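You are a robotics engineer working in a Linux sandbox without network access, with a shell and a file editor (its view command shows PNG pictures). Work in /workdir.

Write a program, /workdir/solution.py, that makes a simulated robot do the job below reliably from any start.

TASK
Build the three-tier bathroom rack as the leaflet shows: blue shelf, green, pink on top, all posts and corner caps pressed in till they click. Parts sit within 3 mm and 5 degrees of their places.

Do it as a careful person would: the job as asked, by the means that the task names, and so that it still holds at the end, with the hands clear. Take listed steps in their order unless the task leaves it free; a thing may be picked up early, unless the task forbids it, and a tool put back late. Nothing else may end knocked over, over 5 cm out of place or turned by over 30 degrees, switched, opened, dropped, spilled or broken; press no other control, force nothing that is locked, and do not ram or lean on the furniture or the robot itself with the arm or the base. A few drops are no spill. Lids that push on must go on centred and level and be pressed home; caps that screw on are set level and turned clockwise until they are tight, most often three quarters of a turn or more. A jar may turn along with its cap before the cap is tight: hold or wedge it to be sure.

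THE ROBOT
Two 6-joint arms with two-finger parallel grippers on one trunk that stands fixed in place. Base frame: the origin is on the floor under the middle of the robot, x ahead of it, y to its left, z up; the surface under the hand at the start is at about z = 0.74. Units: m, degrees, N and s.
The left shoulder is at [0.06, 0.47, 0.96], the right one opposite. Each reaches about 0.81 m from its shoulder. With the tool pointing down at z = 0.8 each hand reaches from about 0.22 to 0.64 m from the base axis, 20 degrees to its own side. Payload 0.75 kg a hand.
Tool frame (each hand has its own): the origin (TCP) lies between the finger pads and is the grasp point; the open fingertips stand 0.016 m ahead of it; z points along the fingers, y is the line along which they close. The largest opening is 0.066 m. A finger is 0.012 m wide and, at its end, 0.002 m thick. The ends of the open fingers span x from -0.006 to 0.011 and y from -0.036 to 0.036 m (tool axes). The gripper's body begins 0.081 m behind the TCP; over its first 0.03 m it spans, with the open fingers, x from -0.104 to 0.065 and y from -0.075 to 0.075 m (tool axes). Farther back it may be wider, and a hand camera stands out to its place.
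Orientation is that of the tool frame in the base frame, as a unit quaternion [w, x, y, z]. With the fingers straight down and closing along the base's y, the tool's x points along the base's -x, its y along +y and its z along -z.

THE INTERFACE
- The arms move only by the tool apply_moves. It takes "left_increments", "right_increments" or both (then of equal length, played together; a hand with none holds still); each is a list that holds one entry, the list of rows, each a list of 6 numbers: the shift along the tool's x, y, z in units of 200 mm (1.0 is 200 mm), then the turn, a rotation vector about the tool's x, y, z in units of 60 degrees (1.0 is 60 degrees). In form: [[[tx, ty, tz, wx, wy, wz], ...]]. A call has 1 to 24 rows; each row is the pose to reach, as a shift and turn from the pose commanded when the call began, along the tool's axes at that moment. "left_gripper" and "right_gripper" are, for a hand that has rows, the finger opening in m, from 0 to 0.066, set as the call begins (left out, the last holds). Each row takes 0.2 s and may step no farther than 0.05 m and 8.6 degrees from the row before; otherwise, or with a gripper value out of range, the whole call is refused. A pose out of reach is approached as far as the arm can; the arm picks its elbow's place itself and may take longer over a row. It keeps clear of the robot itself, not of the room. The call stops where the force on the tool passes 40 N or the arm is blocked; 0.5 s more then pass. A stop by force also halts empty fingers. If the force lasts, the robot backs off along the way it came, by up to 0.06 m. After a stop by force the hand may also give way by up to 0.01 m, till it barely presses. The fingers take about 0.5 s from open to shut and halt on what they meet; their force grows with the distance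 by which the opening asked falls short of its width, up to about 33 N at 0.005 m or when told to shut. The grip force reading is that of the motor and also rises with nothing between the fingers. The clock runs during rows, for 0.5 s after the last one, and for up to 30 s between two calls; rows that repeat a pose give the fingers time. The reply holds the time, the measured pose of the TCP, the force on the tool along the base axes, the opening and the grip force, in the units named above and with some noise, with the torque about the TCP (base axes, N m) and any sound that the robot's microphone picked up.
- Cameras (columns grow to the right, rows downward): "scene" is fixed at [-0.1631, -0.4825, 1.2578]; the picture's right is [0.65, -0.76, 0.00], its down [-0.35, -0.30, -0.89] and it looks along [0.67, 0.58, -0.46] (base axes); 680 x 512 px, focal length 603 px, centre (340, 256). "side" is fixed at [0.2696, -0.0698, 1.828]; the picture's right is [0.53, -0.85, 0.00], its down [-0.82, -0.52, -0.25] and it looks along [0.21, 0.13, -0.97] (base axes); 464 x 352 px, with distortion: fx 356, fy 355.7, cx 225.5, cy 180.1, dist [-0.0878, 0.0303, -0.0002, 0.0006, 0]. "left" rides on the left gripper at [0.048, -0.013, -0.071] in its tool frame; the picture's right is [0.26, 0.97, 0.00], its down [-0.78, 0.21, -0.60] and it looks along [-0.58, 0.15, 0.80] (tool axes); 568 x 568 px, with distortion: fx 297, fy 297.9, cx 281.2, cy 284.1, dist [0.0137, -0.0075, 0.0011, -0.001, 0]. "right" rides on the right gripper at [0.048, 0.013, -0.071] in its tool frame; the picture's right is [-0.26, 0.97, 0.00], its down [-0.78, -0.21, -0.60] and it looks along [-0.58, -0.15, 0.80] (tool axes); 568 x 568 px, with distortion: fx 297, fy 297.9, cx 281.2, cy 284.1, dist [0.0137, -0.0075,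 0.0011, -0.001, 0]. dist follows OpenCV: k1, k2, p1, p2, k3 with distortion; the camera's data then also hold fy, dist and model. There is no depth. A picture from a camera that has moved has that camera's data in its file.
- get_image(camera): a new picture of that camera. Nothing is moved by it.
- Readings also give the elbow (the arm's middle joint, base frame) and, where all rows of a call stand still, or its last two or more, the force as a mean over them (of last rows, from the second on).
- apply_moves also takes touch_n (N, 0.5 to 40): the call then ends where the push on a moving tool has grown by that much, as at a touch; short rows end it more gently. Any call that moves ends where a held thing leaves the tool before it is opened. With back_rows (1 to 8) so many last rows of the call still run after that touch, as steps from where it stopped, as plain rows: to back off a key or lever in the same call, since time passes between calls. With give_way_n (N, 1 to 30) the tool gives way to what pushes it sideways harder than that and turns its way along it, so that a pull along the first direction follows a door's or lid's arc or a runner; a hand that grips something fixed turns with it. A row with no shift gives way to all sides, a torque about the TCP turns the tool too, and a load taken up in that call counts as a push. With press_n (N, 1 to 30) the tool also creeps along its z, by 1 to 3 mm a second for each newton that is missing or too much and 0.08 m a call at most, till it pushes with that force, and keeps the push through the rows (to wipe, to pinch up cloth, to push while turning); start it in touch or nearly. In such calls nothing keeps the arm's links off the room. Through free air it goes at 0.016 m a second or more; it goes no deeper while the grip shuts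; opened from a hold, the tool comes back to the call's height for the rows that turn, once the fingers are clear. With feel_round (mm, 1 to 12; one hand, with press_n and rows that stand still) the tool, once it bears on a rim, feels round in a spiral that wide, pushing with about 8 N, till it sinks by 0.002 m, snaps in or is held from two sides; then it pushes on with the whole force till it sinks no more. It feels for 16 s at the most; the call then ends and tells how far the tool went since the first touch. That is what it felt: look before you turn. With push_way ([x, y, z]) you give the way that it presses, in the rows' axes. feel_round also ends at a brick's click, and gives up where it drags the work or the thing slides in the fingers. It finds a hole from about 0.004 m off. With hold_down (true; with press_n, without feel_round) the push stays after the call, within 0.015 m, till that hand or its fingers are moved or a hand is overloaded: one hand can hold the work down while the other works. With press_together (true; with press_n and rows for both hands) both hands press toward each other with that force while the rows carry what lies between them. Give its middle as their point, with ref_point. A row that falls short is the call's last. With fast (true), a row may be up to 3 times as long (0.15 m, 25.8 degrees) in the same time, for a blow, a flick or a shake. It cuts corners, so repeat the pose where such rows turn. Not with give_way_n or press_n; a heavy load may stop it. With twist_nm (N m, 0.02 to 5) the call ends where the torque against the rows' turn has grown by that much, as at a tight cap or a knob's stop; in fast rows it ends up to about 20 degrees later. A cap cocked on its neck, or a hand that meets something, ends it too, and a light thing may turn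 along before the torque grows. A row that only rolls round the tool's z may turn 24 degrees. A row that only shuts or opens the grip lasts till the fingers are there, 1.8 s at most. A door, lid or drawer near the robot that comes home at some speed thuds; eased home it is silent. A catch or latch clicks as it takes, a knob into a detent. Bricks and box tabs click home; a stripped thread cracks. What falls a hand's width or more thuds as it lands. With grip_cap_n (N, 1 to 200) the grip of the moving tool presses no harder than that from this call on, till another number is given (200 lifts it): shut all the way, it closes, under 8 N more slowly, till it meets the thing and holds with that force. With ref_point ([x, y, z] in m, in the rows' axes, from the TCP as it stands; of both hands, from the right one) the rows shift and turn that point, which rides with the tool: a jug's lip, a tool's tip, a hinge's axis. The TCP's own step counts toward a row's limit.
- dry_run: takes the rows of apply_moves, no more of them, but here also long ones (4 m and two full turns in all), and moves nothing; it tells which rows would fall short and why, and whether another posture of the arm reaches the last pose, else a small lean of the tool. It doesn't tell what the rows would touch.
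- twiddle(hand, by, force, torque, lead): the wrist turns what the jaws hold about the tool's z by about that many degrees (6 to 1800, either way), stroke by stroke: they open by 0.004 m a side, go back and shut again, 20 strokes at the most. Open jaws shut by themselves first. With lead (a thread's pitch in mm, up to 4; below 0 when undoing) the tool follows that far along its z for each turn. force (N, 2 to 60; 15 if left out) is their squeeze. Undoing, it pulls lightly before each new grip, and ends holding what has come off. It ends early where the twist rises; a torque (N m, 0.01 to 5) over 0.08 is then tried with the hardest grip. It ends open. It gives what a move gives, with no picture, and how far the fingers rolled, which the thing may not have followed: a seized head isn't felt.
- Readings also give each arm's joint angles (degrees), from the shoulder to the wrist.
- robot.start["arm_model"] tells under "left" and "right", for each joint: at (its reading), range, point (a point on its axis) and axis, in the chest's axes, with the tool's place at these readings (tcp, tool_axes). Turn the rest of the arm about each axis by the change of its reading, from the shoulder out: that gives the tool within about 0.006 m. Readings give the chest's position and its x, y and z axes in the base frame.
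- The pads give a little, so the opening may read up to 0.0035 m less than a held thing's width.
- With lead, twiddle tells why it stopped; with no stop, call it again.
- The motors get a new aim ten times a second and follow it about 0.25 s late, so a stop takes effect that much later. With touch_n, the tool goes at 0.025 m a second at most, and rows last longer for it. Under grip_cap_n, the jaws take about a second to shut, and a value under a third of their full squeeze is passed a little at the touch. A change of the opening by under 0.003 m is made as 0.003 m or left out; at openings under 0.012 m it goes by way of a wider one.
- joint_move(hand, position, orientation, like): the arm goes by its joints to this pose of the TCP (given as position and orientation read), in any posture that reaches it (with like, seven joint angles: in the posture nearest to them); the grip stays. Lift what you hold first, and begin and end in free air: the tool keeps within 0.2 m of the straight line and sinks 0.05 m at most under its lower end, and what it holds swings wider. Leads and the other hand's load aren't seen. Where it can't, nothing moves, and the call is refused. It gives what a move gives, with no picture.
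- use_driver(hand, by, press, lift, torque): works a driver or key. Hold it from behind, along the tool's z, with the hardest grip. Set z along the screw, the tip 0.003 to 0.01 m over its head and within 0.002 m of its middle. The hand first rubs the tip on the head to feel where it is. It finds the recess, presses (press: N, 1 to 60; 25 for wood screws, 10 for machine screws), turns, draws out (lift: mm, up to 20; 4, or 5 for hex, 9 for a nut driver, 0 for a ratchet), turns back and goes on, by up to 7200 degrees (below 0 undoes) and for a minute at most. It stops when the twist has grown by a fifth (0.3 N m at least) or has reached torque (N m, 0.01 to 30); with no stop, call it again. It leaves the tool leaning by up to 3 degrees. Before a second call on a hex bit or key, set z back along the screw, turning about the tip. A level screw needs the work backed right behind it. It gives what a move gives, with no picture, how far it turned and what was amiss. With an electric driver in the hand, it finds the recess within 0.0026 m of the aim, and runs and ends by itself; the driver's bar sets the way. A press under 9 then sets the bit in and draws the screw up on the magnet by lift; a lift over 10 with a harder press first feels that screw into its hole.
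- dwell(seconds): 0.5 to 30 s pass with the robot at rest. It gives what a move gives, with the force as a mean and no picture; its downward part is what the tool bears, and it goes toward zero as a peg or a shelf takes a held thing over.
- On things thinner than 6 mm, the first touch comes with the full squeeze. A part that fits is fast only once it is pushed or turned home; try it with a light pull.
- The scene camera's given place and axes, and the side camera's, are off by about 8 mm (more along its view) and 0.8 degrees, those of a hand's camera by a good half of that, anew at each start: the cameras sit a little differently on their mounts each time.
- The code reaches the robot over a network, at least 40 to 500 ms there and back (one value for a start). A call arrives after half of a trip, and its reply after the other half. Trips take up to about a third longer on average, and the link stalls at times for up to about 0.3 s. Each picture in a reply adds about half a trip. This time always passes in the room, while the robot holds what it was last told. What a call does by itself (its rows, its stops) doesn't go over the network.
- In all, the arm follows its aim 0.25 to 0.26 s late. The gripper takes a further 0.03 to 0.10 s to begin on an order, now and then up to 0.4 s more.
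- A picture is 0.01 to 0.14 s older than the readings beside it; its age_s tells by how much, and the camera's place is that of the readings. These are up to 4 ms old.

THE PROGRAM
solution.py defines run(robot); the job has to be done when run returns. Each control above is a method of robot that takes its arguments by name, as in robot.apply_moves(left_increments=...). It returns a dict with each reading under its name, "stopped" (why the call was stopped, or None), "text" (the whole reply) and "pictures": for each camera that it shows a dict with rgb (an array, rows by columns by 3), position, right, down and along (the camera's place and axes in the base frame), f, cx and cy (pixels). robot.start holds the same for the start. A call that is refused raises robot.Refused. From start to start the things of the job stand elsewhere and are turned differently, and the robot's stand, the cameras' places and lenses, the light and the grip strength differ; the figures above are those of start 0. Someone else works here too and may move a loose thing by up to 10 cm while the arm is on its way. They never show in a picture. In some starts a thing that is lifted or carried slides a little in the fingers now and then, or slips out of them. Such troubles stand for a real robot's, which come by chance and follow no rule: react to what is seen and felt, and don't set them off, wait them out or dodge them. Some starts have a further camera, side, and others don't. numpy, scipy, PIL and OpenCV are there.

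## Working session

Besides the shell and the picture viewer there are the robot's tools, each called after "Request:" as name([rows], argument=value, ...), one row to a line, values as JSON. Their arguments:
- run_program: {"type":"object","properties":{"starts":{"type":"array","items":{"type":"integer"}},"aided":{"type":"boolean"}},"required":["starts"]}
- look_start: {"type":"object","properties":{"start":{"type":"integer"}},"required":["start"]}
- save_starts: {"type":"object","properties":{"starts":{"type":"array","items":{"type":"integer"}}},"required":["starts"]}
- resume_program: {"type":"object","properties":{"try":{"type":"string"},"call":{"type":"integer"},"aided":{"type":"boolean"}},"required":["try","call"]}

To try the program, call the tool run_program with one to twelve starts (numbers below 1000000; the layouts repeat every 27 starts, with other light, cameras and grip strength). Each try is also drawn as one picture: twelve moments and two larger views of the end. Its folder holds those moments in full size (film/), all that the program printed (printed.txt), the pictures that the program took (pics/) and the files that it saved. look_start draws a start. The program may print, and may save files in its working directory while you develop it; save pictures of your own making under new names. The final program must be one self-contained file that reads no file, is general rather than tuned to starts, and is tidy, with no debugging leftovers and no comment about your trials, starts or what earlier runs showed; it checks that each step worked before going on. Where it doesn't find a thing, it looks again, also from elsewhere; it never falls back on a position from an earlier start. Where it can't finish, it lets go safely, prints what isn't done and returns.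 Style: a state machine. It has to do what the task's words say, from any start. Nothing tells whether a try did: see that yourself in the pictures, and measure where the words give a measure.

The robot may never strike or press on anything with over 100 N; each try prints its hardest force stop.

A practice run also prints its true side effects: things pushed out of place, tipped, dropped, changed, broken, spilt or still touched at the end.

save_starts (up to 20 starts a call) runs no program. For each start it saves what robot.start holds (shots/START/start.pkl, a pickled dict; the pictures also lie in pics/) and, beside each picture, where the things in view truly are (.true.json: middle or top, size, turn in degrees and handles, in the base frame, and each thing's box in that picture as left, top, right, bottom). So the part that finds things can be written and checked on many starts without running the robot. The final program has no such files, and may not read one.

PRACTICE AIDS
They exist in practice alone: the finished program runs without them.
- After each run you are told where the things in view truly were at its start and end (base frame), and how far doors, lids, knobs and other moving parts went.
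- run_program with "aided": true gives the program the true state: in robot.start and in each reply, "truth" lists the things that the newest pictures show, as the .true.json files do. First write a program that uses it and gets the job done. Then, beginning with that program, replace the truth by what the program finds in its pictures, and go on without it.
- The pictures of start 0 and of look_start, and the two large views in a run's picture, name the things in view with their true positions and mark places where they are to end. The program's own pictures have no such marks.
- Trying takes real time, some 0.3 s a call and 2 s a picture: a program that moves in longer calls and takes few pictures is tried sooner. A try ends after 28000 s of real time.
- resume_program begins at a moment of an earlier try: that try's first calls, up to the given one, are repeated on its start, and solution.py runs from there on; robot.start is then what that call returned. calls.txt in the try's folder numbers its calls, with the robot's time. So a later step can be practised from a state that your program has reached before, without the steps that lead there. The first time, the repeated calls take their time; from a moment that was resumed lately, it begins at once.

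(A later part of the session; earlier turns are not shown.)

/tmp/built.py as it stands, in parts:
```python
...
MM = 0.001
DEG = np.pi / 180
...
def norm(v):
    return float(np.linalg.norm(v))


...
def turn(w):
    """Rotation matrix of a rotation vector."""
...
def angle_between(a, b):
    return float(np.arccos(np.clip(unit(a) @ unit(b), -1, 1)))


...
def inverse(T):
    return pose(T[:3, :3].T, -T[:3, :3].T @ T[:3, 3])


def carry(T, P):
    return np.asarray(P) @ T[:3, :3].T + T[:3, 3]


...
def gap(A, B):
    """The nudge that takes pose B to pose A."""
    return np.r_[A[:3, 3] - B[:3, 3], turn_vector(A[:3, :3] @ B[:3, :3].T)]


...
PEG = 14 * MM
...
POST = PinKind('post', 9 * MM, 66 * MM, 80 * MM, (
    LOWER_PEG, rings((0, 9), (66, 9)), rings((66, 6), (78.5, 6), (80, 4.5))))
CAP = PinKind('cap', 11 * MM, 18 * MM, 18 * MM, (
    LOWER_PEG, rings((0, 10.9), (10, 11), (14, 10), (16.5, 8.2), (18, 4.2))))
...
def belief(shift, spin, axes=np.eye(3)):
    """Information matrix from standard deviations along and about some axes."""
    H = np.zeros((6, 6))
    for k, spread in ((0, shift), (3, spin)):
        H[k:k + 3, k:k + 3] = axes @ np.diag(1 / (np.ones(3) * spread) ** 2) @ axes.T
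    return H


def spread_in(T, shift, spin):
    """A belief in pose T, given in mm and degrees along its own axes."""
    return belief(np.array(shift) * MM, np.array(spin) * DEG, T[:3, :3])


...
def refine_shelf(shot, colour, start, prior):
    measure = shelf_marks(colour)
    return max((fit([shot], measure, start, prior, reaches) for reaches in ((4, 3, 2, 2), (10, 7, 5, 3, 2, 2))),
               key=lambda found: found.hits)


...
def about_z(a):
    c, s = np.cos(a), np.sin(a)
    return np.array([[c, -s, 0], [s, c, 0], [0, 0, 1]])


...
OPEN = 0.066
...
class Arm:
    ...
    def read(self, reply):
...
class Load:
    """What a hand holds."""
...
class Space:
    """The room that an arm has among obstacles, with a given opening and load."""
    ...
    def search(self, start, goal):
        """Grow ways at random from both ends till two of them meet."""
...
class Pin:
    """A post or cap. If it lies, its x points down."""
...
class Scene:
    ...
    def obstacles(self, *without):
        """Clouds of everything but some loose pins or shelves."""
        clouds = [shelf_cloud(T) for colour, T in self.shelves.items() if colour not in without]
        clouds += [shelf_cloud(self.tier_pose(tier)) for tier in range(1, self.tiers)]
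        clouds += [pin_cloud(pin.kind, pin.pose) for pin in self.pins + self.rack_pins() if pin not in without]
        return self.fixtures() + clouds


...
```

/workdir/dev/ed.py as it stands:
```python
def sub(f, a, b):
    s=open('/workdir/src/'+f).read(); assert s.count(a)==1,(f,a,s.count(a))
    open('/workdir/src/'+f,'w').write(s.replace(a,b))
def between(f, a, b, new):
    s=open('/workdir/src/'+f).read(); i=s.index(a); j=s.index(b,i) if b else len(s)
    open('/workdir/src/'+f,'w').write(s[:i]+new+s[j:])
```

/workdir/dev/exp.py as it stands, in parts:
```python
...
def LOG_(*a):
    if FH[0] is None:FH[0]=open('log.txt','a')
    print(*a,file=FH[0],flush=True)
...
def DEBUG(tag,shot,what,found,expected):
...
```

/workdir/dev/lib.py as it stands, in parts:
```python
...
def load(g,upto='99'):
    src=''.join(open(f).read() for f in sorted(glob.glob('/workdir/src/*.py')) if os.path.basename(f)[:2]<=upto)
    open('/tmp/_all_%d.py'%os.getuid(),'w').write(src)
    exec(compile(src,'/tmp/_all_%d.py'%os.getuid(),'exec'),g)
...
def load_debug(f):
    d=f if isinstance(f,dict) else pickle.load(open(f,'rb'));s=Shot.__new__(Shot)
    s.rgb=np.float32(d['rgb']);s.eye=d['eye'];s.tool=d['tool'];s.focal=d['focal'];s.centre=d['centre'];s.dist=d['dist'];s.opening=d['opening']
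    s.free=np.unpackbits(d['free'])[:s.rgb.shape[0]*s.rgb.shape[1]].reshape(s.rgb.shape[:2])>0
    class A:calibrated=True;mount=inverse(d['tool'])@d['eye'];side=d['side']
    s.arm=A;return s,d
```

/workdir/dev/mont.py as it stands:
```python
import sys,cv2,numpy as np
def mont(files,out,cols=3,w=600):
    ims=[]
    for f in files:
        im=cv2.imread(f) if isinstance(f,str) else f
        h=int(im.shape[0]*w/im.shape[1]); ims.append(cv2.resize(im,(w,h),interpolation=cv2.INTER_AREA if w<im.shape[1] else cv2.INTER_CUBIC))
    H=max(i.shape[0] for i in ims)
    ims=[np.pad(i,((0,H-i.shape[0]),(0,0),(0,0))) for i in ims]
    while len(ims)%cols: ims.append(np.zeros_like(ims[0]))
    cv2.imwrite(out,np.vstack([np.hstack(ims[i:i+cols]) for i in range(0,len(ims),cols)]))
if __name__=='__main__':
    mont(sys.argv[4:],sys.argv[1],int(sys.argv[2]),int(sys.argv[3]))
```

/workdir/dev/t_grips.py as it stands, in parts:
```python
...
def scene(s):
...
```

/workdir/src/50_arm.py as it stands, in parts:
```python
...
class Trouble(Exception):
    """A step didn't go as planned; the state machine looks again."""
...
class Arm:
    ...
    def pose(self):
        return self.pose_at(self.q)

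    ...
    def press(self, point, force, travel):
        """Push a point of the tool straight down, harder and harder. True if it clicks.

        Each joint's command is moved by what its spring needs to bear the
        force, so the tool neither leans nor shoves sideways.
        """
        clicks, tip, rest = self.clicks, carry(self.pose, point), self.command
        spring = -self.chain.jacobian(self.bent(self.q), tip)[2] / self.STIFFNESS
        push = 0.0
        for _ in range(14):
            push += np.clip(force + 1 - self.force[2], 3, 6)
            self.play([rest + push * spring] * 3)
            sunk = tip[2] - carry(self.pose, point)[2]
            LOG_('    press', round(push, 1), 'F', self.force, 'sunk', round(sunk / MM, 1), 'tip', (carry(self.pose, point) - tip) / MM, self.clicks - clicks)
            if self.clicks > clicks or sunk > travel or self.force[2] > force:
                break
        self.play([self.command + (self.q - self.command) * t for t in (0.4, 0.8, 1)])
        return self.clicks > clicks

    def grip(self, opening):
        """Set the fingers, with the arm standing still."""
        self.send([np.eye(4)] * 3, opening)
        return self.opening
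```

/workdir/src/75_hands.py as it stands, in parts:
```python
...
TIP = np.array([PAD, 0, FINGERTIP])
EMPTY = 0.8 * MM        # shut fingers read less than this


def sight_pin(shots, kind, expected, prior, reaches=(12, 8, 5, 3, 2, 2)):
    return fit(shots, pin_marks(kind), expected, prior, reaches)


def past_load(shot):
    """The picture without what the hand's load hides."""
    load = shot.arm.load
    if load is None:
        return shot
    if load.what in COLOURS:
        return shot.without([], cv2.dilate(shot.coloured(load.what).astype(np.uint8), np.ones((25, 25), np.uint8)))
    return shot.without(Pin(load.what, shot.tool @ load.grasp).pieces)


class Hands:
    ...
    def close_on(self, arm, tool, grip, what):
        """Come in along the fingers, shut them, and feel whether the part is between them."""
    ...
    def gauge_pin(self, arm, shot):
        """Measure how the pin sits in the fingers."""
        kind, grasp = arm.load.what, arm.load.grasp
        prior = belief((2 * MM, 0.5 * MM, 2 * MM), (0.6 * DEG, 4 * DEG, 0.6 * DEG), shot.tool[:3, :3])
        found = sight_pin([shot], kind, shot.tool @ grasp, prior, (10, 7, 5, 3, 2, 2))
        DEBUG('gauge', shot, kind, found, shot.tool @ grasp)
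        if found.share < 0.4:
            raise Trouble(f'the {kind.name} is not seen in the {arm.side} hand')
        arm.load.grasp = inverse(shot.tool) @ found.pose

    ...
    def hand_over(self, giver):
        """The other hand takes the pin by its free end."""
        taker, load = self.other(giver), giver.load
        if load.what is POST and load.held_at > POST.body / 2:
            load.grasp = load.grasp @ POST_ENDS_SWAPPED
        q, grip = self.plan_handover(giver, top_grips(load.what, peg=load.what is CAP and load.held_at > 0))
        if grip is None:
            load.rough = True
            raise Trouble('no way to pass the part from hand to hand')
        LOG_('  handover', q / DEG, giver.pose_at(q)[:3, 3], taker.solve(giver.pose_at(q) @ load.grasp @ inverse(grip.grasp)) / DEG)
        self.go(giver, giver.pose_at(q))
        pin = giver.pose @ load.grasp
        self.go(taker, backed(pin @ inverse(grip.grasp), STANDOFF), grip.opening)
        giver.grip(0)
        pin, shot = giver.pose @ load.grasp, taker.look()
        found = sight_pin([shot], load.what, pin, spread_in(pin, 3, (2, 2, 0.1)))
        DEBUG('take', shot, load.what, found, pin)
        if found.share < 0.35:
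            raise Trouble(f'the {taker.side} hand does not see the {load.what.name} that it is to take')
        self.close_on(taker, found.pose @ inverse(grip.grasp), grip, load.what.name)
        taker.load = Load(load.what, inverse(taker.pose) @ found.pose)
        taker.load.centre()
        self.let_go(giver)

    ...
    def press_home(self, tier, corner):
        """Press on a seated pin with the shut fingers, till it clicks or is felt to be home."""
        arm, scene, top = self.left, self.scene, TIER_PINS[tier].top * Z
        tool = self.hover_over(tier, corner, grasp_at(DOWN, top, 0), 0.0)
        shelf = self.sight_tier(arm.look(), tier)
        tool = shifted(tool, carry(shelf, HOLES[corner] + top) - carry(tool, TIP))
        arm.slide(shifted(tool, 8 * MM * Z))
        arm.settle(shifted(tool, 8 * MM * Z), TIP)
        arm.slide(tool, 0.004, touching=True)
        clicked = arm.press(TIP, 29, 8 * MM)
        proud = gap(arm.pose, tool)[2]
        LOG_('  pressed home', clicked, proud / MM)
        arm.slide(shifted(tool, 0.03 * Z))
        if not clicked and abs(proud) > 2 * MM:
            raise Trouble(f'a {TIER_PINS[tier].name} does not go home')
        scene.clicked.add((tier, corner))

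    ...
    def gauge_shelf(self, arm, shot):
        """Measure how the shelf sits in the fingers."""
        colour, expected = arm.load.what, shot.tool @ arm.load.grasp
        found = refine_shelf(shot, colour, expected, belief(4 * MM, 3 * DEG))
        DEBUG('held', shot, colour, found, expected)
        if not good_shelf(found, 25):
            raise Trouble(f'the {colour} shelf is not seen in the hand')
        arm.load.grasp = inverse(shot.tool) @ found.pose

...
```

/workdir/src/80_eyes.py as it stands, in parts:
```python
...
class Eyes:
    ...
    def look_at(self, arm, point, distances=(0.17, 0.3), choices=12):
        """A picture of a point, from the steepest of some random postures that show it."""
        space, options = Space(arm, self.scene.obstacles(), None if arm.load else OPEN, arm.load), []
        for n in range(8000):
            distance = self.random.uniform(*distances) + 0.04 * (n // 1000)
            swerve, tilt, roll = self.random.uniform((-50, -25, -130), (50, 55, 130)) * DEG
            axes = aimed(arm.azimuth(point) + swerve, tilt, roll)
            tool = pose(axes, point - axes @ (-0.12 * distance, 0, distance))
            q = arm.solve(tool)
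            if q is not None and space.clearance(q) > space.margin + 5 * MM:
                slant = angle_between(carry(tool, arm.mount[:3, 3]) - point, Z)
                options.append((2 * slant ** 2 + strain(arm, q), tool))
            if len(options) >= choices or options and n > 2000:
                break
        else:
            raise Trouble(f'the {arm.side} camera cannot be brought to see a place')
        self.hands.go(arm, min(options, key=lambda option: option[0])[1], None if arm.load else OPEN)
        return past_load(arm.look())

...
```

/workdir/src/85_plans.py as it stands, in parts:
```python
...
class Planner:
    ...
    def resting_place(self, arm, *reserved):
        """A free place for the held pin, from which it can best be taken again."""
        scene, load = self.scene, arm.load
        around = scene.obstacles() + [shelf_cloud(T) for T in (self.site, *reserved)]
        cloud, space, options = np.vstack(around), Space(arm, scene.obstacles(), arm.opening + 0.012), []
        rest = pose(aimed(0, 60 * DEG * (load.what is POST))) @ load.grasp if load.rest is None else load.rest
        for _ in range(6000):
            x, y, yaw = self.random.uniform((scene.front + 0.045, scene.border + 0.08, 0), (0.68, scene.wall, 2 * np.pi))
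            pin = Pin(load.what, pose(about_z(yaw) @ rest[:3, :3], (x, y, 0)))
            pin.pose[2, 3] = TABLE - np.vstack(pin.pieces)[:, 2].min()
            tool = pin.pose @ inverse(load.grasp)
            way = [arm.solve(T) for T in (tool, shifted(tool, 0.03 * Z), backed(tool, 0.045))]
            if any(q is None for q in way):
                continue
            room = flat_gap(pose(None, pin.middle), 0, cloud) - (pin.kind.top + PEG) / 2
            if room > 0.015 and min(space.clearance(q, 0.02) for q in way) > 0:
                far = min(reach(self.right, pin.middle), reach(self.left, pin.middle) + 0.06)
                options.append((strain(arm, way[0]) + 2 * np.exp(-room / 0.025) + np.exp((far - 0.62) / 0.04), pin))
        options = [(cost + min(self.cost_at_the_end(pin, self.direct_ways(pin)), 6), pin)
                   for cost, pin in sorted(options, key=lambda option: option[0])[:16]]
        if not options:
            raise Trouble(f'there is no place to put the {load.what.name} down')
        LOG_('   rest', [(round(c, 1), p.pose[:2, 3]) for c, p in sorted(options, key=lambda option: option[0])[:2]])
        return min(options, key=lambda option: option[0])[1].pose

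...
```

Request:
run_program(starts=[24,6], aided=true)

```text
start 24: the program ran to its end; ended at 1416 s after 733 calls; force stops 0; side effects: none; picture: runs/027_start24/film.png
truly, at the start (base frame, m): blue shelf middle [0.474, 0.181, 0.761], turned -174.0 degrees; green shelf middle [0.358, 0.394, 0.757], turned -93.0 degrees; pink shelf middle [0.552, 0.52, 0.757], turned -70.0 degrees; rack post middle [0.554, -0.094, 0.795], turned 77.0 degrees; rack post middle [0.543, -0.145, 0.795], turned 77.0 degrees; rack post middle [0.531, -0.195, 0.795], turned 77.0 degrees; rack post middle [0.52, -0.246, 0.795], turned 77.0 degrees; rack post middle [0.497, -0.081, 0.795], turned 77.0 degrees; rack post middle [0.486, -0.132, 0.795], turned 77.0 degrees; rack post middle [0.475, -0.183, 0.795], turned 77.0 degrees; rack post middle [0.463, -0.233, 0.795], turned 77.0 degrees; corner cap middle [0.646, 0.033, 0.751], turned 38.0 degrees; corner cap middle [0.618, -0.191, 0.751], turned 175.0 degrees; corner cap middle [0.301, -0.013, 0.751], turned -10.0 degrees; corner cap middle [0.439, -0.322, 0.751], turned -59.0 degrees; post stand middle [0.48, -0.157, 0.751], turned -103.0 degrees
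truly, at the end (base frame, m): blue shelf middle [0.338, 0.171, 0.761], turned 89.0 degrees; green shelf middle [0.338, 0.171, 0.865], turned -91.0 degrees; pink shelf middle [0.338, 0.171, 0.965], turned -91.0 degrees; rack post middle [0.278, 0.078, 0.915], turned -137.0 degrees; rack post middle [0.28, 0.266, 0.915], turned -46.0 degrees; rack post middle [0.396, 0.077, 0.915], turned -107.0 degrees; rack post middle [0.398, 0.265, 0.815], turned -78.0 degrees; rack post middle [0.395, 0.077, 0.815], turned -43.0 degrees; rack post middle [0.398, 0.265, 0.915], turned -31.0 degrees; rack post middle [0.277, 0.078, 0.815], turned -122.0 degrees; rack post middle [0.28, 0.266, 0.815], turned 30.0 degrees; corner cap middle [0.396, 0.077, 0.984], turned -162.0 degrees; corner cap middle [0.28, 0.266, 0.984], turned 165.0 degrees; corner cap middle [0.278, 0.078, 0.984], turned 166.0 degrees; corner cap middle [0.398, 0.265, 0.984], turned -106.0 degrees; short divider middle [0.485, -0.645, 0.783], turned -90.0 degrees
[131 290s] sweep: a cap has rolled away
[594 1142s] fetch_pin: a cap is not where it was
[733 1416s] The rack is built.
[733 1416s] end: setbacks 0 detours 3 cpu 79

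start 6: the program ran to its end; ended at 1467 s after 716 calls; force stops 0; side effects: none; picture: runs/027_start6/film.png
truly, at the start (base frame, m): blue shelf middle [0.446, 0.072, 0.761], turned -173.0 degrees; green shelf middle [0.374, 0.39, 0.757], turned -77.0 degrees; pink shelf middle [0.681, 0.442, 0.757], turned 126.0 degrees; rack post middle [0.592, -0.104, 0.795], turned 85.0 degrees; rack post middle [0.588, -0.155, 0.795], turned 85.0 degrees; rack post middle [0.584, -0.207, 0.795], turned 85.0 degrees; rack post middle [0.58, -0.259, 0.795], turned 85.0 degrees; rack post middle [0.534, -0.099, 0.795], turned 85.0 degrees; rack post middle [0.53, -0.151, 0.795], turned 85.0 degrees; rack post middle [0.526, -0.203, 0.795], turned 85.0 degrees; rack post middle [0.522, -0.255, 0.795], turned 85.0 degrees; corner cap middle [0.64, -0.031, 0.751], turned 118.0 degrees; corner cap middle [0.425, -0.257, 0.751], turned 176.0 degrees; corner cap middle [0.633, -0.131, 0.751], turned -156.0 degrees; corner cap middle [0.45, -0.305, 0.751], turned -160.0 degrees; post stand middle [0.528, -0.177, 0.751], turned -95.0 degrees
truly, at the end (base frame, m): blue shelf middle [0.425, 0.257, 0.761], turned -121.0 degrees; green shelf middle [0.425, 0.257, 0.865], turned 59.0 degrees; pink shelf middle [0.425, 0.257, 0.965], turned 59.0 degrees; rack post middle [0.524, 0.307, 0.915], turned 109.0 degrees; rack post middle [0.428, 0.146, 0.915], turned 170.0 degrees; rack post middle [0.327, 0.206, 0.915], turned 155.0 degrees; rack post middle [0.326, 0.206, 0.815], turned 169.0 degrees; rack post middle [0.423, 0.368, 0.915], turned 35.0 degrees; rack post middle [0.524, 0.308, 0.815], turned -129.0 degrees; rack post middle [0.428, 0.146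, 0.815], turned -174.0 degrees; rack post middle [0.422, 0.368, 0.815], turned 63.0 degrees; corner cap middle [0.423, 0.367, 0.984], turned 25.0 degrees; corner cap middle [0.428, 0.146, 0.984], turned 11.0 degrees; corner cap middle [0.327, 0.206, 0.984], turned 66.0 degrees; corner cap middle [0.524, 0.307, 0.984], turned 177.0 degrees; short divider middle [0.485, -0.645, 0.783], turned -90.0 degrees
[111 240s] move_shelf: the blue shelf is not where it was
[607 1242s] fetch_pin: a cap is not where it was
[716 1467s] The rack is built.
[716 1467s] end: setbacks 0 detours 3 cpu 129
```

```bash
cd /workdir/runs; grep -E "^==|^!!|strokes|rest|lying|top shelf|pressed home" 027_start24/log.txt | cut -c1-170 | awk '!/== (decide|pass_pin|sweep)/' | head -70; echo; grep -E "^==|^!!|strokes|rest|top shelf|pressed home" 027_start6/log.txt | cut -c1-150| awk '!/== (decide|pass_pin|sweep|seat_pin|fetch_pin)/'
```

```text
== calibrate #0 t 0 tiers 1 seated 0 clicked 0 loose 0
== survey #57 t 124 tiers 1 seated 0 clicked 0 loose 0
    lying cap [ 0.44 -0.32  0.75] 0.81 0.9 3
    lying cap [ 0.62 -0.19  0.75] 0.78 0.87 3
    lying cap [ 0.3  -0.01  0.75] 0.78 0.87 3
    lying cap [0.65 0.03 0.75] 0.72 0.96 3
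== choose_site #94 t 206 tiers 1 seated 0 clicked 0 loose 12
== clear_place #94 t 206 tiers 1 seated 0 clicked 0 loose 12
== move_shelf #94 t 206 tiers 1 seated 0 clicked 0 loose 12
== choose_site #108 t 239 tiers 1 seated 0 clicked 0 loose 12
== fetch_pin #108 t 239 tiers 1 seated 0 clicked 0 loose 12
   strokes right 0 [0.65 0.03 0.75] []
   strokes left 84 [0.65 0.03 0.75] [(np.float64(21.8), array([-0.11, -0.06]))]
   strokes left 103 [0.65 0.03 0.75] [(np.float64(21.6), array([-0.12, -0.06]))]
    lying cap [ 0.52 -0.03  0.75] 0.47 0.17 1
!! sweep: a cap has rolled away
== recover #131 t 290 tiers 1 seated 0 clicked 0 loose 10
== survey #132 t 291 tiers 1 seated 0 clicked 0 loose 10
    lying cap [ 0.44 -0.32  0.75] 0.81 0.96 3
    lying cap [ 0.62 -0.19  0.75] 0.78 0.9 3
    lying cap [ 0.54 -0.02  0.75] 0.75 0.92 3
    lying cap [ 0.3  -0.01  0.75] 0.75 0.93 3
== choose_site #171 t 365 tiers 1 seated 0 clicked 0 loose 11
== seat_pin #194 t 421 tiers 1 seated 0 clicked 0 loose 11
   rest [(np.float64(0.6), array([ 0.32, -0.11])), (np.float64(0.7), array([ 0.34, -0.11]))]
    lying cap [ 0.32 -0.11  0.75] 0.86 0.98 3
    lying cap [ 0.46 -0.03  0.75] 0.5 0.08 2
== fetch_pin #227 t 485 tiers 1 seated 1 clicked 1 loose 11
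== seat_pin #249 t 537 tiers 1 seated 1 clicked 1 loose 10
== fetch_pin #260 t 554 tiers 1 seated 2 clicked 2 loose 10
== seat_pin #282 t 595 tiers 1 seated 2 clicked 2 loose 9
== fetch_pin #293 t 612 tiers 1 seated 3 clicked 3 loose 9
== seat_pin #315 t 654 tiers 1 seated 3 clicked 3 loose 8
== add_shelf #327 t 674 tiers 1 seated 4 clicked 4 loose 8
== fetch_pin #349 t 709 tiers 2 seated 4 clicked 4 loose 8
== seat_pin #371 t 752 tiers 2 seated 4 clicked 4 loose 7
== fetch_pin #388 t 776 tiers 2 seated 5 clicked 5 loose 7
== seat_pin #412 t 825 tiers 2 seated 5 clicked 5 loose 6
== fetch_pin #428 t 846 tiers 2 seated 6 clicked 6 loose 6
== seat_pin #449 t 885 tiers 2 seated 6 clicked 6 loose 5
== fetch_pin #459 t 901 tiers 2 seated 7 clicked 7 loose 5
== seat_pin #483 t 946 tiers 2 seated 7 clicked 7 loose 4
== add_shelf #494 t 967 tiers 2 seated 8 clicked 8 loose 4
== fetch_pin #517 t 1000 tiers 3 seated 8 clicked 8 loose 4
== seat_pin #542 t 1056 tiers 3 seated 8 clicked 8 loose 3
== fetch_pin #559 t 1083 tiers 3 seated 9 clicked 9 loose 3
== seat_pin #578 t 1118 tiers 3 seated 9 clicked 9 loose 2
== fetch_pin #592 t 1137 tiers 3 seated 10 clicked 10 loose 2
!! fetch_pin: a cap is not where it was
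== recover #594 t 1142 tiers 3 seated 10 clicked 10 loose 2
== survey #594 t 1142 tiers 3 seated 10 clicked 10 loose 2
    lying cap [ 0.3  -0.01  0.75] 0.77 0.91 3
    lying cap [ 0.65 -0.25  0.75] 0.71 0.92 3
== choose_site #634 t 1227 tiers 3 seated 10 clicked 10 loose 2
   rest [(np.float64(0.5), array([ 0.48, -0.35])), (np.float64(0.6), array([ 0.54, -0.35]))]
    lying cap [ 0.48 -0.35  0.75] 0.84 0.93 3
== fetch_pin #657 t 1269 tiers 3 seated 10 clicked 10 loose 2
== seat_pin #677 t 1307 tiers 3 seated 10 clicked 10 loose 1
== fetch_pin #688 t 1323 tiers 3 seated 11 clicked 11 loose 1
== seat_pin #709 t 1359 tiers 3 seated 11 clicked 11 loose 0
== inspect #722 t 1381 tiers 3 seated 12 clicked 12 loose 0
  top shelf [0.55 0.21 0.81] 0.44361839354831195
!! The rack is built.
!! end: setbacks 0 detours 3 cpu 79

== calibrate #0 t 0 tiers 1 seated 0 clicked 0 loose 0
== survey #59 t 127 tiers 1 seated 0 clicked 0 loose 0
== choose_site #93 t 192 tiers 1 seated 0 clicked 0 loose 12
== clear_place #93 t 192 tiers 1 seated 0 clicked 0 loose 12
== move_shelf #93 t 192 tiers 1 seated 0 clicked 0 loose 12
== choose_site #109 t 235 tiers 1 seated 0 clicked 0 loose 12
== clear_place #109 t 235 tiers 1 seated 0 clicked 0 loose 12
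== move_shelf #109 t 235 tiers 1 seated 0 clicked 0 loose 12
!! move_shelf: the blue shelf is not where it was
== recover #111 t 240 tiers 1 seated 0 clicked 0 loose 12
== survey #111 t 240 tiers 1 seated 0 clicked 0 loose 12
== choose_site #148 t 306 tiers 1 seated 0 clicked 0 loose 12
== clear_place #148 t 306 tiers 1 seated 0 clicked 0 loose 12
== move_shelf #148 t 306 tiers 1 seated 0 clicked 0 loose 12
== choose_site #161 t 333 tiers 1 seated 0 clicked 0 loose 12
   strokes right 0 [ 0.64 -0.03  0.75] []
   strokes right 0 [ 0.64 -0.03  0.75] []
   strokes right 0 [ 0.64 -0.03  0.75] []
   strokes right 0 [ 0.64 -0.03  0.75] []
   strokes right 0 [ 0.64 -0.03  0.75] []
   strokes right 0 [ 0.64 -0.03  0.75] []
   strokes right 0 [ 0.64 -0.03  0.75] []
   strokes right 0 [ 0.64 -0.03  0.75] []
== add_shelf #300 t 640 tiers 1 seated 4 clicked 4 loose 8
   strokes right 0 [ 0.64 -0.03  0.75] []
   strokes right 0 [ 0.64 -0.03  0.75] []
   strokes right 0 [ 0.64 -0.03  0.75] []
   strokes right 0 [ 0.64 -0.03  0.75] []
   strokes right 0 [ 0.64 -0.03  0.75] []
   strokes right 0 [ 0.64 -0.03  0.75] []
   strokes right 9 [ 0.64 -0.03  0.75] [(np.float64(22.2), array([-0.12,  0.08]))]
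   strokes right 17 [ 0.64 -0.03  0.75] [(np.float64(21.9), array([-0.11,  0.09]))]
   rest [(np.float64(0.5), array([ 0.29, -0.12])), (np.float64(0.5), array([ 0.3 , -0.12]))]
   rest [(np.float64(0.5), array([ 0.29, -0.27])), (np.float64(0.5), array([ 0.33, -0.21]))]
== add_shelf #523 t 1098 tiers 2 seated 8 clicked 8 loose 4
!! fetch_pin: a cap is not where it was
== recover #607 t 1242 tiers 3 seated 10 clicked 10 loose 2
== survey #607 t 1242 tiers 3 seated 10 clicked 10 loose 2
== choose_site #649 t 1337 tiers 3 seated 10 clicked 10 loose 2
== inspect #708 t 1448 tiers 3 seated 12 clicked 12 loose 0
  top shelf [ 0.39 -0.46 -0.03] 0.3356804878217619
!! The rack is built.
!! end: setbacks 0 detours 3 cpu 129
```

View /workdir/runs/027_start24/film.png

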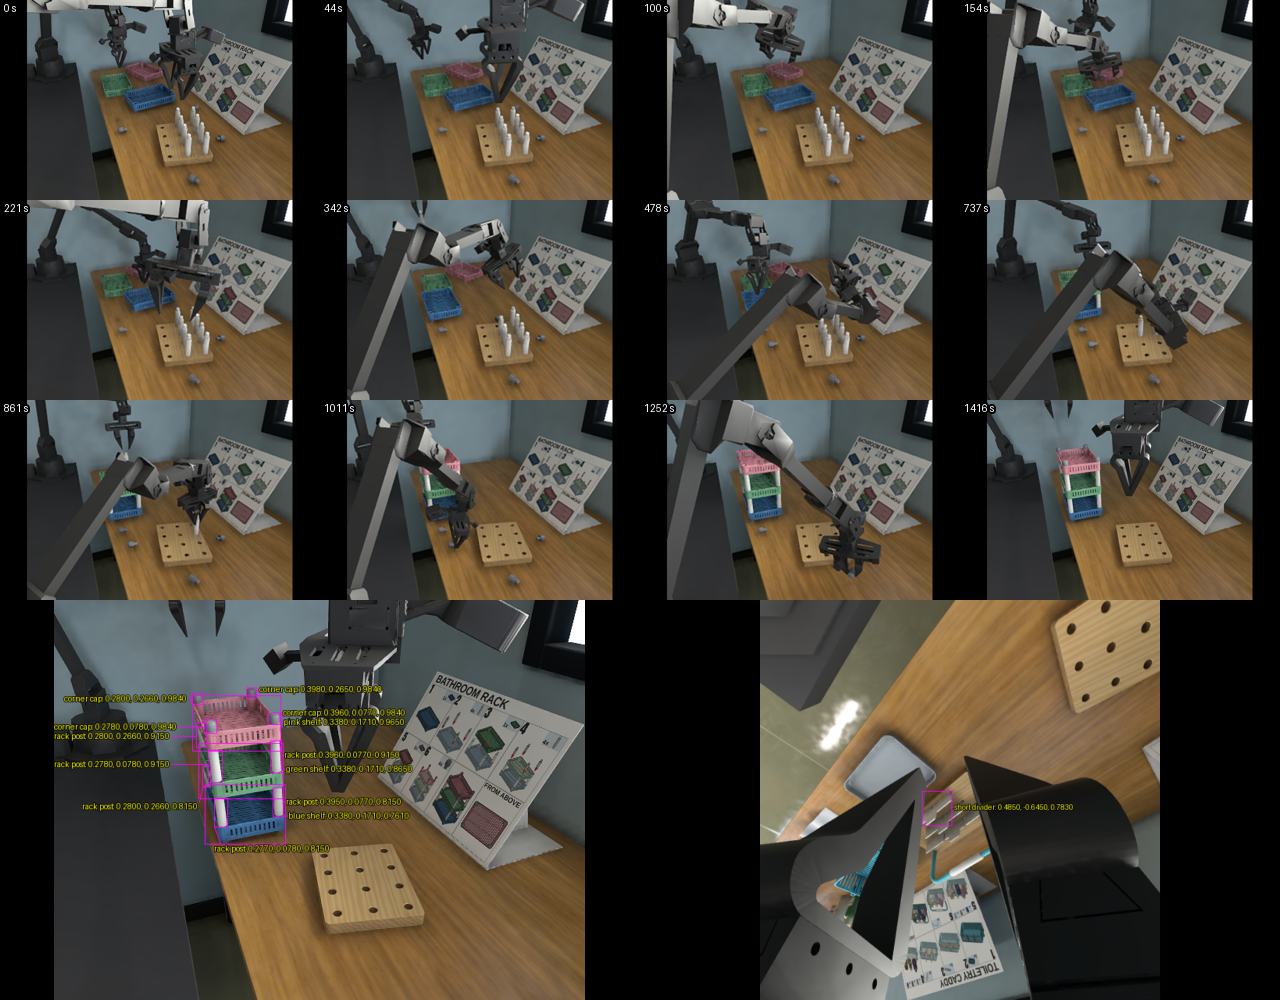

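```bash
cd /workdir/dev; cat > stats.py <<'E'
import sys,re,numpy as np,glob,collections
for run in sys.argv[1:]:
  for d in sorted(glob.glob(f'/workdir/runs/{run}*')):
    try:L=open(d+'/log.txt').read().split('\n')
    except Exception:continue
    sh=collections.defaultdict(list);rim=[];first=[];pf=[];ph=[];ch=[];st=''
    num=lambda s:[float(x) for x in re.findall(r'-?\d+\.?\d*(?:e-?\d+)?',s)]
    for i,l in enumerate(L):
        if l.startswith('=='):st=l.split()[1]+l.split()[2]
        m=re.match(r'\s+\[(\d+) #\d+\] (\w+) \w (\w+) share ([\d.]+) hits (\d+)',l)
        if m:sh[m[2]+m[3][0]].append((float(m[4]),int(m[1])))
        if l.startswith('  feel_in'):
            v=num(l)
            if v[3]-v[0]*1000>(3.8 if v[0] else 6):rim.append(f'{st}:{v[3]-v[0]*1000:.1f}mm/{v[6]:.0f}N')
            elif v[0]:first.append(v[3]-v[0]*1000)
        if l.startswith('    press') and not any(x.startswith('    press') for x in L[i+1:i+3]):v=num(l);pf.append(f'{v[3]:.0f}'+('' if v[-1] else '!'))
        if 'pressed home' in l:ph.append(l.strip()[13:24])
        if 'corner heights' in l:ch.append(round(max(num(l)),1))
    F=max([np.linalg.norm(num(re.search(r' F (\[.*?\])',l)[1])) for l in open(d+'/moves.txt')])
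    print(d.split('/')[-1],'minshare',' '.join(f'{k}{min(v)[0]}#{min(v)[1]}' for k,v in sh.items() if min(v)[0]<.75),'| rim',rim,'first<=%.1f'%max(first,default=0),'| press',' '.join(pf),ph,'| shelves',ch,'Fmax %.0f'%F)
E
python stats.py 027; grep -n "shut on" ../runs/027_start24/log.txt | grep cap | cut -c1-90;  grep -n "shut on" ../runs/027_start6/log.txt | grep cap | cut -c1-90
```

```text
027_start24 minshare heldb0.59#2 takep0.72#8 pickc0.0#65 shelfg0.74#27 heldg0.66#28 tierg0.72#46 heldp0.68#53 tierp0.66#70 | rim [] first<=2.4 | press 15 17 22 13 19 14 23 16 2 18 17 22 [] | shelves [1.5, 1.6] Fmax 23
027_start6 minshare heldg0.65#31 shelfb0.33#4 gaugep0.64#34 takep0.7#15 tierb0.74#22 pickc0.05#69 heldp0.68#59 gaugec0.72#63 tierp0.7#73 | rim [] first<=1.3 | press 20 22 20 14 13 17 18 20 23! 10 20 12 [] | shelves [1.6, 0.3] Fmax 23
92:  shut on cap 31.4 of 32.0 [-0.94 -0.16 -0.89]
265:  shut on cap 10.8 of 12.0 [ 0.28 -0.29 -0.53]
270:  shut on cap 20.1 of 22.0 [-0.84  0.94  1.89]
285:  shut on cap 10.6 of 12.0 [-0.22  0.13  1.31]
290:  shut on cap 20.3 of 22.0 [-0.2   0.53 -0.53]
330:  shut on cap 20.3 of 23.0 [ 0.7  -1.96 -0.91]
337:  shut on cap 10.6 of 12.0 [ 1.55 -0.2   0.53]
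342:  shut on cap 20.3 of 22.0 [-0.69 -0.22  0.4 ]
355:  shut on cap 10.6 of 12.0 [ 0.44  1.03 -0.43]
360:  shut on cap 20.1 of 22.0 [-0.42  0.26 -1.97]
280:  shut on cap 21.8 of 23.0 [-1.31 -0.12 -0.16]
287:  shut on cap 31.0 of 32.0 [ 0.26  0.26 -0.43]
307:  shut on cap 10.6 of 12.0 [-0.21 -0.04  0.26]
312:  shut on cap 20.2 of 22.0 [-0.16 -0.48  1.25]
326:  shut on cap 10.6 of 12.0 [-0.26  0.67  0.12]
331:  shut on cap 19.8 of 22.0 [-0.87 -0.48  1.29]
371:  shut on cap 10.6 of 12.0 [0.37 0.6  0.93]
376:  shut on cap 19.8 of 22.0 [-0.35  0.18  0.5 ]
391:  shut on cap 10.6 of 12.0 [-1.14 -0.55  0.49]
396:  shut on cap 19.8 of 22.0 [ 0.44  0.36 -0.36]
```

View /workdir/start0/pics/000_scene.png

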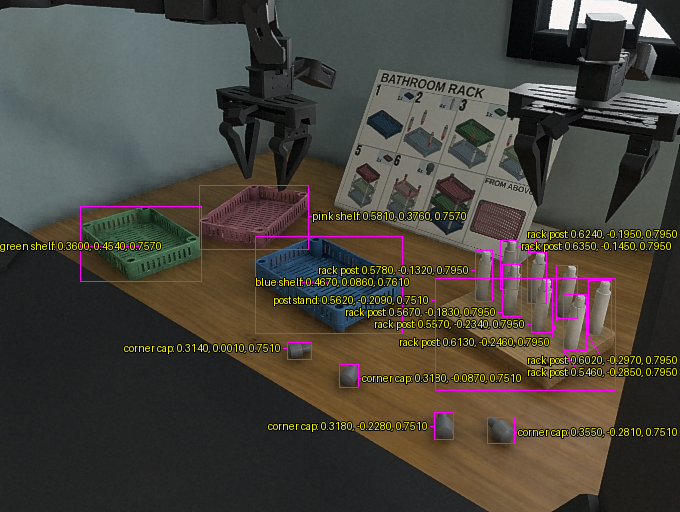

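```bash
cd /workdir/runs; sed -n 313,324p 027_start6/log.txt | cut -c1-220; echo; sed -n 271,281p 027_start24/log.txt | cut -c1-220; cd ../dev; python mont.py /tmp/m.png 4 480 ../runs/027_start6/d0{34,63,73,31}_*.jpg
```

```text
== pass_pin #566 t 1165 tiers 3 seated 8 clicked 8 loose 3
== seat_pin #566 t 1165 tiers 3 seated 8 clicked 8 loose 3
  [63 #568] gauge l cap share 0.72 hits 53 moved(tool) [-0.32  0.14  0.36] [ 0.32 -0.41  0.  ] in tool [ 3.52  0.14 17.8 ]
  [64 #568] tier l pink share 0.77 hits 221 moved(tool) [ 0.38 -0.22 -0.31] [-0.2   0.21 -0.04] in tool [85.86 75.01 58.93]
  above [ 0.21  0.2  17.85] [ 0.29  0.36 -0.06] [ 0.1 -0.2 -4.9]
  feel_in 0.008 [-0.11 -0.07  8.34] [ 8.8 -3.8  1.6]
  feel_in 0 [ 0.47 -0.05  2.65] [-1.1  0.2 11.4]
    press 6.0 F [-1.   1.  16.1] sunk 0.3 tip [ 0.17  0.15 -0.3 ] 0
    press 10.9 F [ 3.1 -1.2 22.8] sunk 0.8 tip [ 0.01  0.41 -0.8 ] 0
   # 575 l t 1179.4 rows 3 p [ 419.4  368.3 1001.5] F [-1.7, -0.2, -1.4] w 0.0202 32.5  ['heard: snap']
== decide #577 t 1183 tiers 3 seated 9 clicked 9 loose 3
== fetch_pin #577 t 1183 tiers 3 seated 9 clicked 9 loose 3

== pass_pin #542 t 1056 tiers 3 seated 8 clicked 8 loose 3
== seat_pin #542 t 1056 tiers 3 seated 8 clicked 8 loose 3
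  [59 #546] gauge l cap share 0.96 hits 74 moved(tool) [ 0.16 -0.08 -0.41] [ 0.07 -1.35  0.01] in tool [ 4.17 -0.08 16.11]
  [60 #546] tier l pink share 0.69 hits 178 moved(tool) [-0.19 -0.48 -1.1 ] [ 0.07 -0.24  0.08] in tool [86.75 76.57 54.41]
  above [ 0.    0.75 17.97] [-0.18 -0.09 -0.05] [ 11.  -13.    3.6]
  feel_in 0.008 [ 0.77 -0.39 10.4 ] [ 11.3 -13.3   4.6]
  feel_in 0 [ 0.86 -0.4   2.49] [ 12.7 -13.7   4.8]
    press 6.0 F [ 1.2 -1.1 -0.4] sunk -0.0 tip [-0.72  0.63  0.01] 0
    press 12.0 F [ 1.3 -1.6  3.5] sunk 0.1 tip [-0.89  0.96 -0.06] 0
   # 556 l t 1079.0 rows 3 p [ 398.    77.3 1001. ] F [-3.4, 5.7, 2.3] w 0.0201 23.9  ['heard: snap']
    press 18.0 F [-3.4  5.7  2.3] sunk 1.3 tip [-1.09  0.81 -1.3 ] 1
```

View /tmp/m.png

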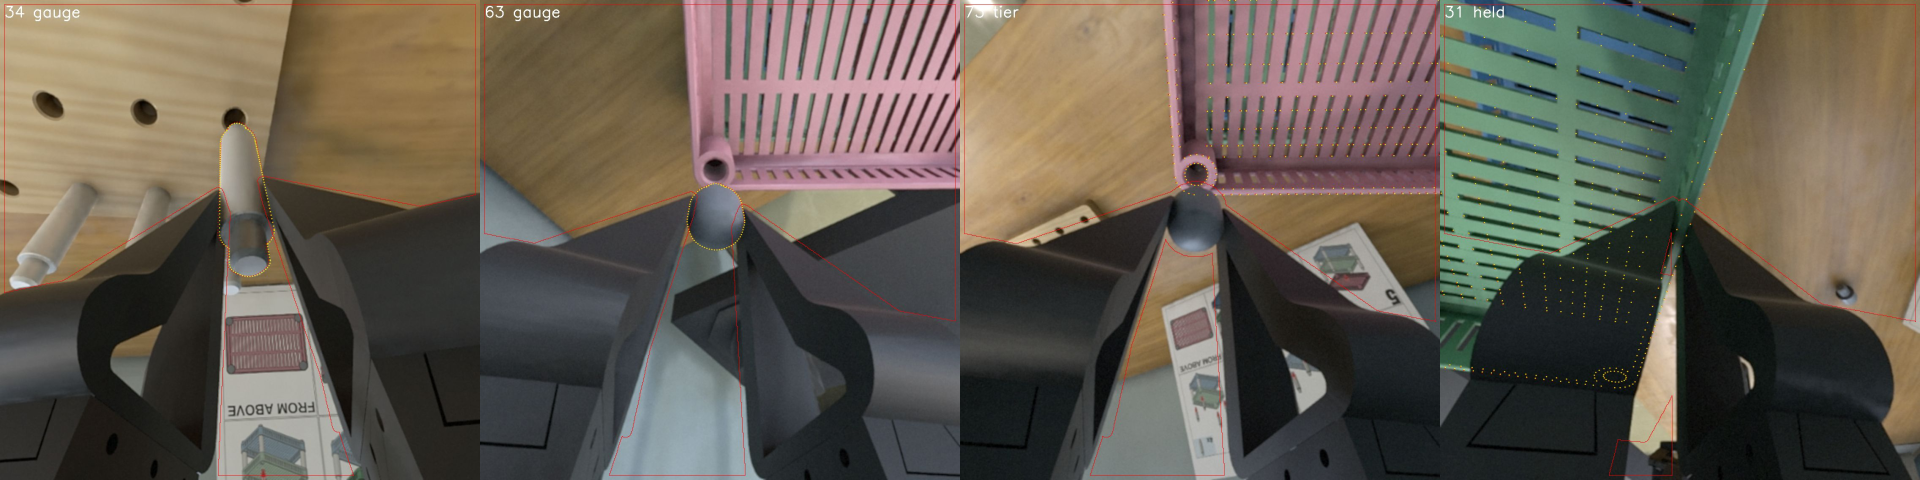

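```bash
cd /workdir/runs; grep -l "left the tool" */*.txt | head -20; for f in $(grep -l "left the tool" */*.txt | grep -v calls | head -6); do echo "-- $f"; grep -B4 -m1 "left the tool" $f | cut -c1-190; done
```

```text
016_start4/printed.txt
018_start4/printed.txt
023_start4/printed.txt
-- 016_start4/printed.txt
12
  [1] shelf blue share 0.78 hits 202 moved(tool) [-0.24 -0.09 -0.05] [0.   0.06 0.  ] in tool [  2.34 -70.52  42.25]
   # 7 l t 9.9 rows 5 p [532.3 323.9 799.6] F [-7.8, 1.6, -0.4] w 0.0 22.4  ['stopped in row 5 (left hand): the held thing left the tool; the commanded pose is now the measured one']
-- 018_start4/printed.txt
    press 17.0 side [0. 0. 0.] F [ 6.2 -1.5 17.2] sunk 3.2 tip [-0.89  0.81 -3.18] rot [-0.1   0.23  0.27] lag [0.06 3.09 0.99 0.09 0.35 0.31] tau [-0.52  9.35  6.79  0.15  1.31  0.02] 1
clicked True
checkpoint 138
  [20] shelf green share 0.75 hits 298 moved(tool) [ 1.27 -4.01 -0.25] [-0.04 -0.03 -0.16] in tool [ 2.72 65.19 45.83]
   # 98 l t 224.5 rows 5 p [430.4 550.2 797.3] F [-0.2, 0.4, 0.0] w 0.0 21.0  ['stopped in row 5 (left hand): the held thing left the tool; the commanded pose is now the measured one']
-- 023_start4/printed.txt
  [1] shelf blue share 0.78 hits 202 moved(tool) [-0.26 -0.1  -0.03] [-0.02  0.08 -0.  ] in tool [  2.87 -70.64  41.82]
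  [2] held blue share 0.59 hits 63 moved(tool) [ 0.16 -0.15  0.07] [-0.15 -0.28  0.05] in tool [  4.63 -68.17  -6.78]
   # 11 l t 13.9 rows 8 p [422.  376.6 820.2] F [-1.2, 0.4, 0.0] w 0.0 22.6  ['stopped in row 7 (left hand): the held thing left the tool; the commanded pose is now the measured one']
```

```bash
cd /workdir/dev; python - <<'E'
from ed import *
sub('80_eyes.py','''        space, options = Space(arm, self.scene.obstacles(), None if arm.load else OPEN, arm.load), []
        for n in range(8000):''','''        space, options = Space(arm, self.scene.obstacles(), None if arm.load else OPEN, arm.load), []
        aim = np.array([-0.25, 0.4, 1] if arm.load else [-0.12, 0, 1])      # past the fingers and their load
        for n in range(8000):''')
sub('80_eyes.py','point - axes @ (-0.12 * distance, 0, distance))','point - axes @ aim * distance)')
sub('75_hands.py','''EMPTY = 0.8 * MM        # shut fingers read less than this
''','''EMPTY = 0.8 * MM        # shut fingers read less than this
SLIDES = [pose(turn(Y * tilt * DEG), (x * MM, 0, z * MM))       # how a load may shift between the pads
          for tilt, x, z in product((0, -9, 9, -18, 18), (0, -5, 5), (0, -6, 6, 12))]
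''')
sub('75_hands.py','''def past_load(shot):''','''def sight_load(arm, sight):
    """Fit a hand's load where it should be and, if that is doubtful, wherever it may have slid to."""
    found = sight(arm.pose @ arm.load.grasp)
    if found.share > 0.6:
        return found
    slid = max((sight(arm.pose @ slide @ arm.load.grasp) for slide in SLIDES), key=lambda f: f.hits * f.share)
    LOG_('  slid?', found.share, found.hits, slid.share, slid.hits, gap(slid.pose, found.pose) / np.repeat([MM, DEG], 3))
    return slid if slid.share > 0.55 and slid.hits * slid.share > 1.3 * found.hits * found.share else found


def past_load(shot):''')
sub('75_hands.py','''        kind, grasp = arm.load.what, arm.load.grasp
        prior = belief((2 * MM, 0.5 * MM, 2 * MM), (0.6 * DEG, 4 * DEG, 0.6 * DEG), shot.tool[:3, :3])
        found = sight_pin([shot], kind, shot.tool @ grasp, prior, (10, 7, 5, 3, 2, 2))
        DEBUG('gauge', shot, kind, found, shot.tool @ grasp)
''','''        kind = arm.load.what
        prior = spread_in(shot.tool, (2, 0.5, 2), (0.6, 4, 0.6))
        found = sight_load(arm, lambda T: sight_pin([shot], kind, T, prior, (10, 7, 5, 3, 2, 2)))
        DEBUG('gauge', shot, kind, found, shot.tool @ arm.load.grasp)
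''')
sub('75_hands.py','''        found = sight_pin([shot], load.what, pin, spread_in(pin, 3, (2, 2, 0.1)))
''','''        found = sight_load(giver, lambda T: sight_pin([shot], load.what, T, spread_in(T, 3, (2, 2, 0.1))))
''')
sub('75_hands.py','''        self.close_on(taker, found.pose @ inverse(grip.grasp), grip, load.what.name)
''','''        if norm(found.pose[:3, 3] - pin[:3, 3]) > 0.01 or angle_between(found.pose[:3, 2], pin[:3, 2]) > 10 * DEG:
            load.grasp = inverse(giver.pose) @ found.pose
            raise Trouble(f'the {load.what.name} has slid in the {giver.side} hand')
        self.close_on(taker, found.pose @ inverse(grip.grasp), grip, load.what.name)
''')
sub('75_hands.py','''        colour, expected = arm.load.what, shot.tool @ arm.load.grasp
        found = refine_shelf(shot, colour, expected, belief(4 * MM, 3 * DEG))
        DEBUG('held', shot, colour, found, expected)
''','''        colour = arm.load.what
        found = sight_load(arm, lambda T: refine_shelf(shot, colour, T, belief(4 * MM, 3 * DEG)))
        DEBUG('held', shot, colour, found, shot.tool @ arm.load.grasp)
''')
sub('75_hands.py','arm.press(TIP, 29, 8 * MM)','arm.press(TIP, 33, 8 * MM)')
sub('50_arm.py','sunk > travel or self.force[2] > force:','sunk > travel or self.force[2] > force or norm(self.force) > 35:')
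sub('85_plans.py',"            x, y, yaw = self.random.uniform((scene.front + 0.045, scene.border + 0.08, 0), (0.68, scene.wall, 2 * np.pi))\n            pin = Pin(load.what, pose(about_z(yaw) @ rest[:3, :3], (x, y, 0)))","            x, y, yaw = self.random.uniform((scene.front + 0.045, scene.border + 0.08, 0), (0.68, scene.wall, 360))\n            pin = Pin(load.what, pose(about_z(yaw * DEG) @ rest[:3, :3], (x, y, 0)))")
E
python build.py; cat > t_slide.py <<'E'
from lib import *
import lib
lib.LOG_=lambda *a:0
rng=np.random.default_rng(0);res={}
for f in sorted(glob.glob('/workdir/runs/027*/d*.pkl')):
    d=pickle.load(open(f,'rb'))
    if d['tag'] not in('gauge','held'):continue
    shot,d=load_debug(d);kind={'post':POST,'cap':CAP}.get(d['what'],d['what'])
    sl=pose(turn(Y*rng.uniform(-15,15)*DEG*(.4 if d['tag']=='held' else 1)),(rng.uniform(-4,4)*MM,0,rng.uniform(-2,9)*MM))
    class A:pose=shot.tool;load=Load(kind,inverse(sl)@inverse(shot.tool)@d['found'])
    prior=spread_in(shot.tool,(2,.5,2),(.6,4,.6));t=time.time()
    found=sight_load(A,(lambda T:sight_pin([shot],kind,T,prior,(10,7,5,3,2,2))) if d['tag']=='gauge' else (lambda T:refine_shelf(shot,kind,T,belief(4*MM,3*DEG))))
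    tip=-PEG*Z if d['tag']=='gauge' else 0*Z
    res.setdefault(d['what'] if d['tag']=='gauge' else 'shelf',[]).append(f"{norm(carry(found.pose,tip)-carry(d['found'],tip))/MM:.1f}/{found.share:.2f}")
for k,v in res.items():print(k,' '.join(v))
E
time python t_slide.py
```

```text
unused local reach hull_marks
unused local reach measure
2530 lines
shelf 0.2/0.60 9.8/0.73 0.4/0.68 0.2/0.68 0.0/0.67 0.1/0.69 0.1/0.69 19.0/0.70 0.0/0.77 9.6/0.74 9.5/0.75 9.5/0.80 0.0/0.81 0.1/0.66 0.0/0.66 0.0/0.75 9.6/0.68 0.0/0.71
post 0.1/0.88 0.0/0.98 0.3/0.91 3.5/0.63 0.1/0.90 6.0/0.61 3.4/0.68 0.6/0.92 0.2/0.88 0.2/0.93 0.3/0.94 5.9/0.82 0.1/0.92 0.5/0.96 5.8/0.68 0.1/0.99 0.5/0.88 0.1/0.88 0.2/0.92 0.8/0.87 0.7/0.90 0.1/0.82 1.8/0.65 0.2/0.81 5.4/0.63 0.6/0.67 3.6/0.66 0.8/0.82 0.5/0.88 0.9/0.88 0.5/0.88 0.4/0.99 0.7/0.98 0.6/0.91
cap 0.5/0.97 3.0/0.89 0.4/0.86 0.4/0.89 2.7/0.64 2.5/0.89 0.6/0.97 0.1/0.99
real	0m15.948s
user	0m15.311s
sys	0m0.359s
```

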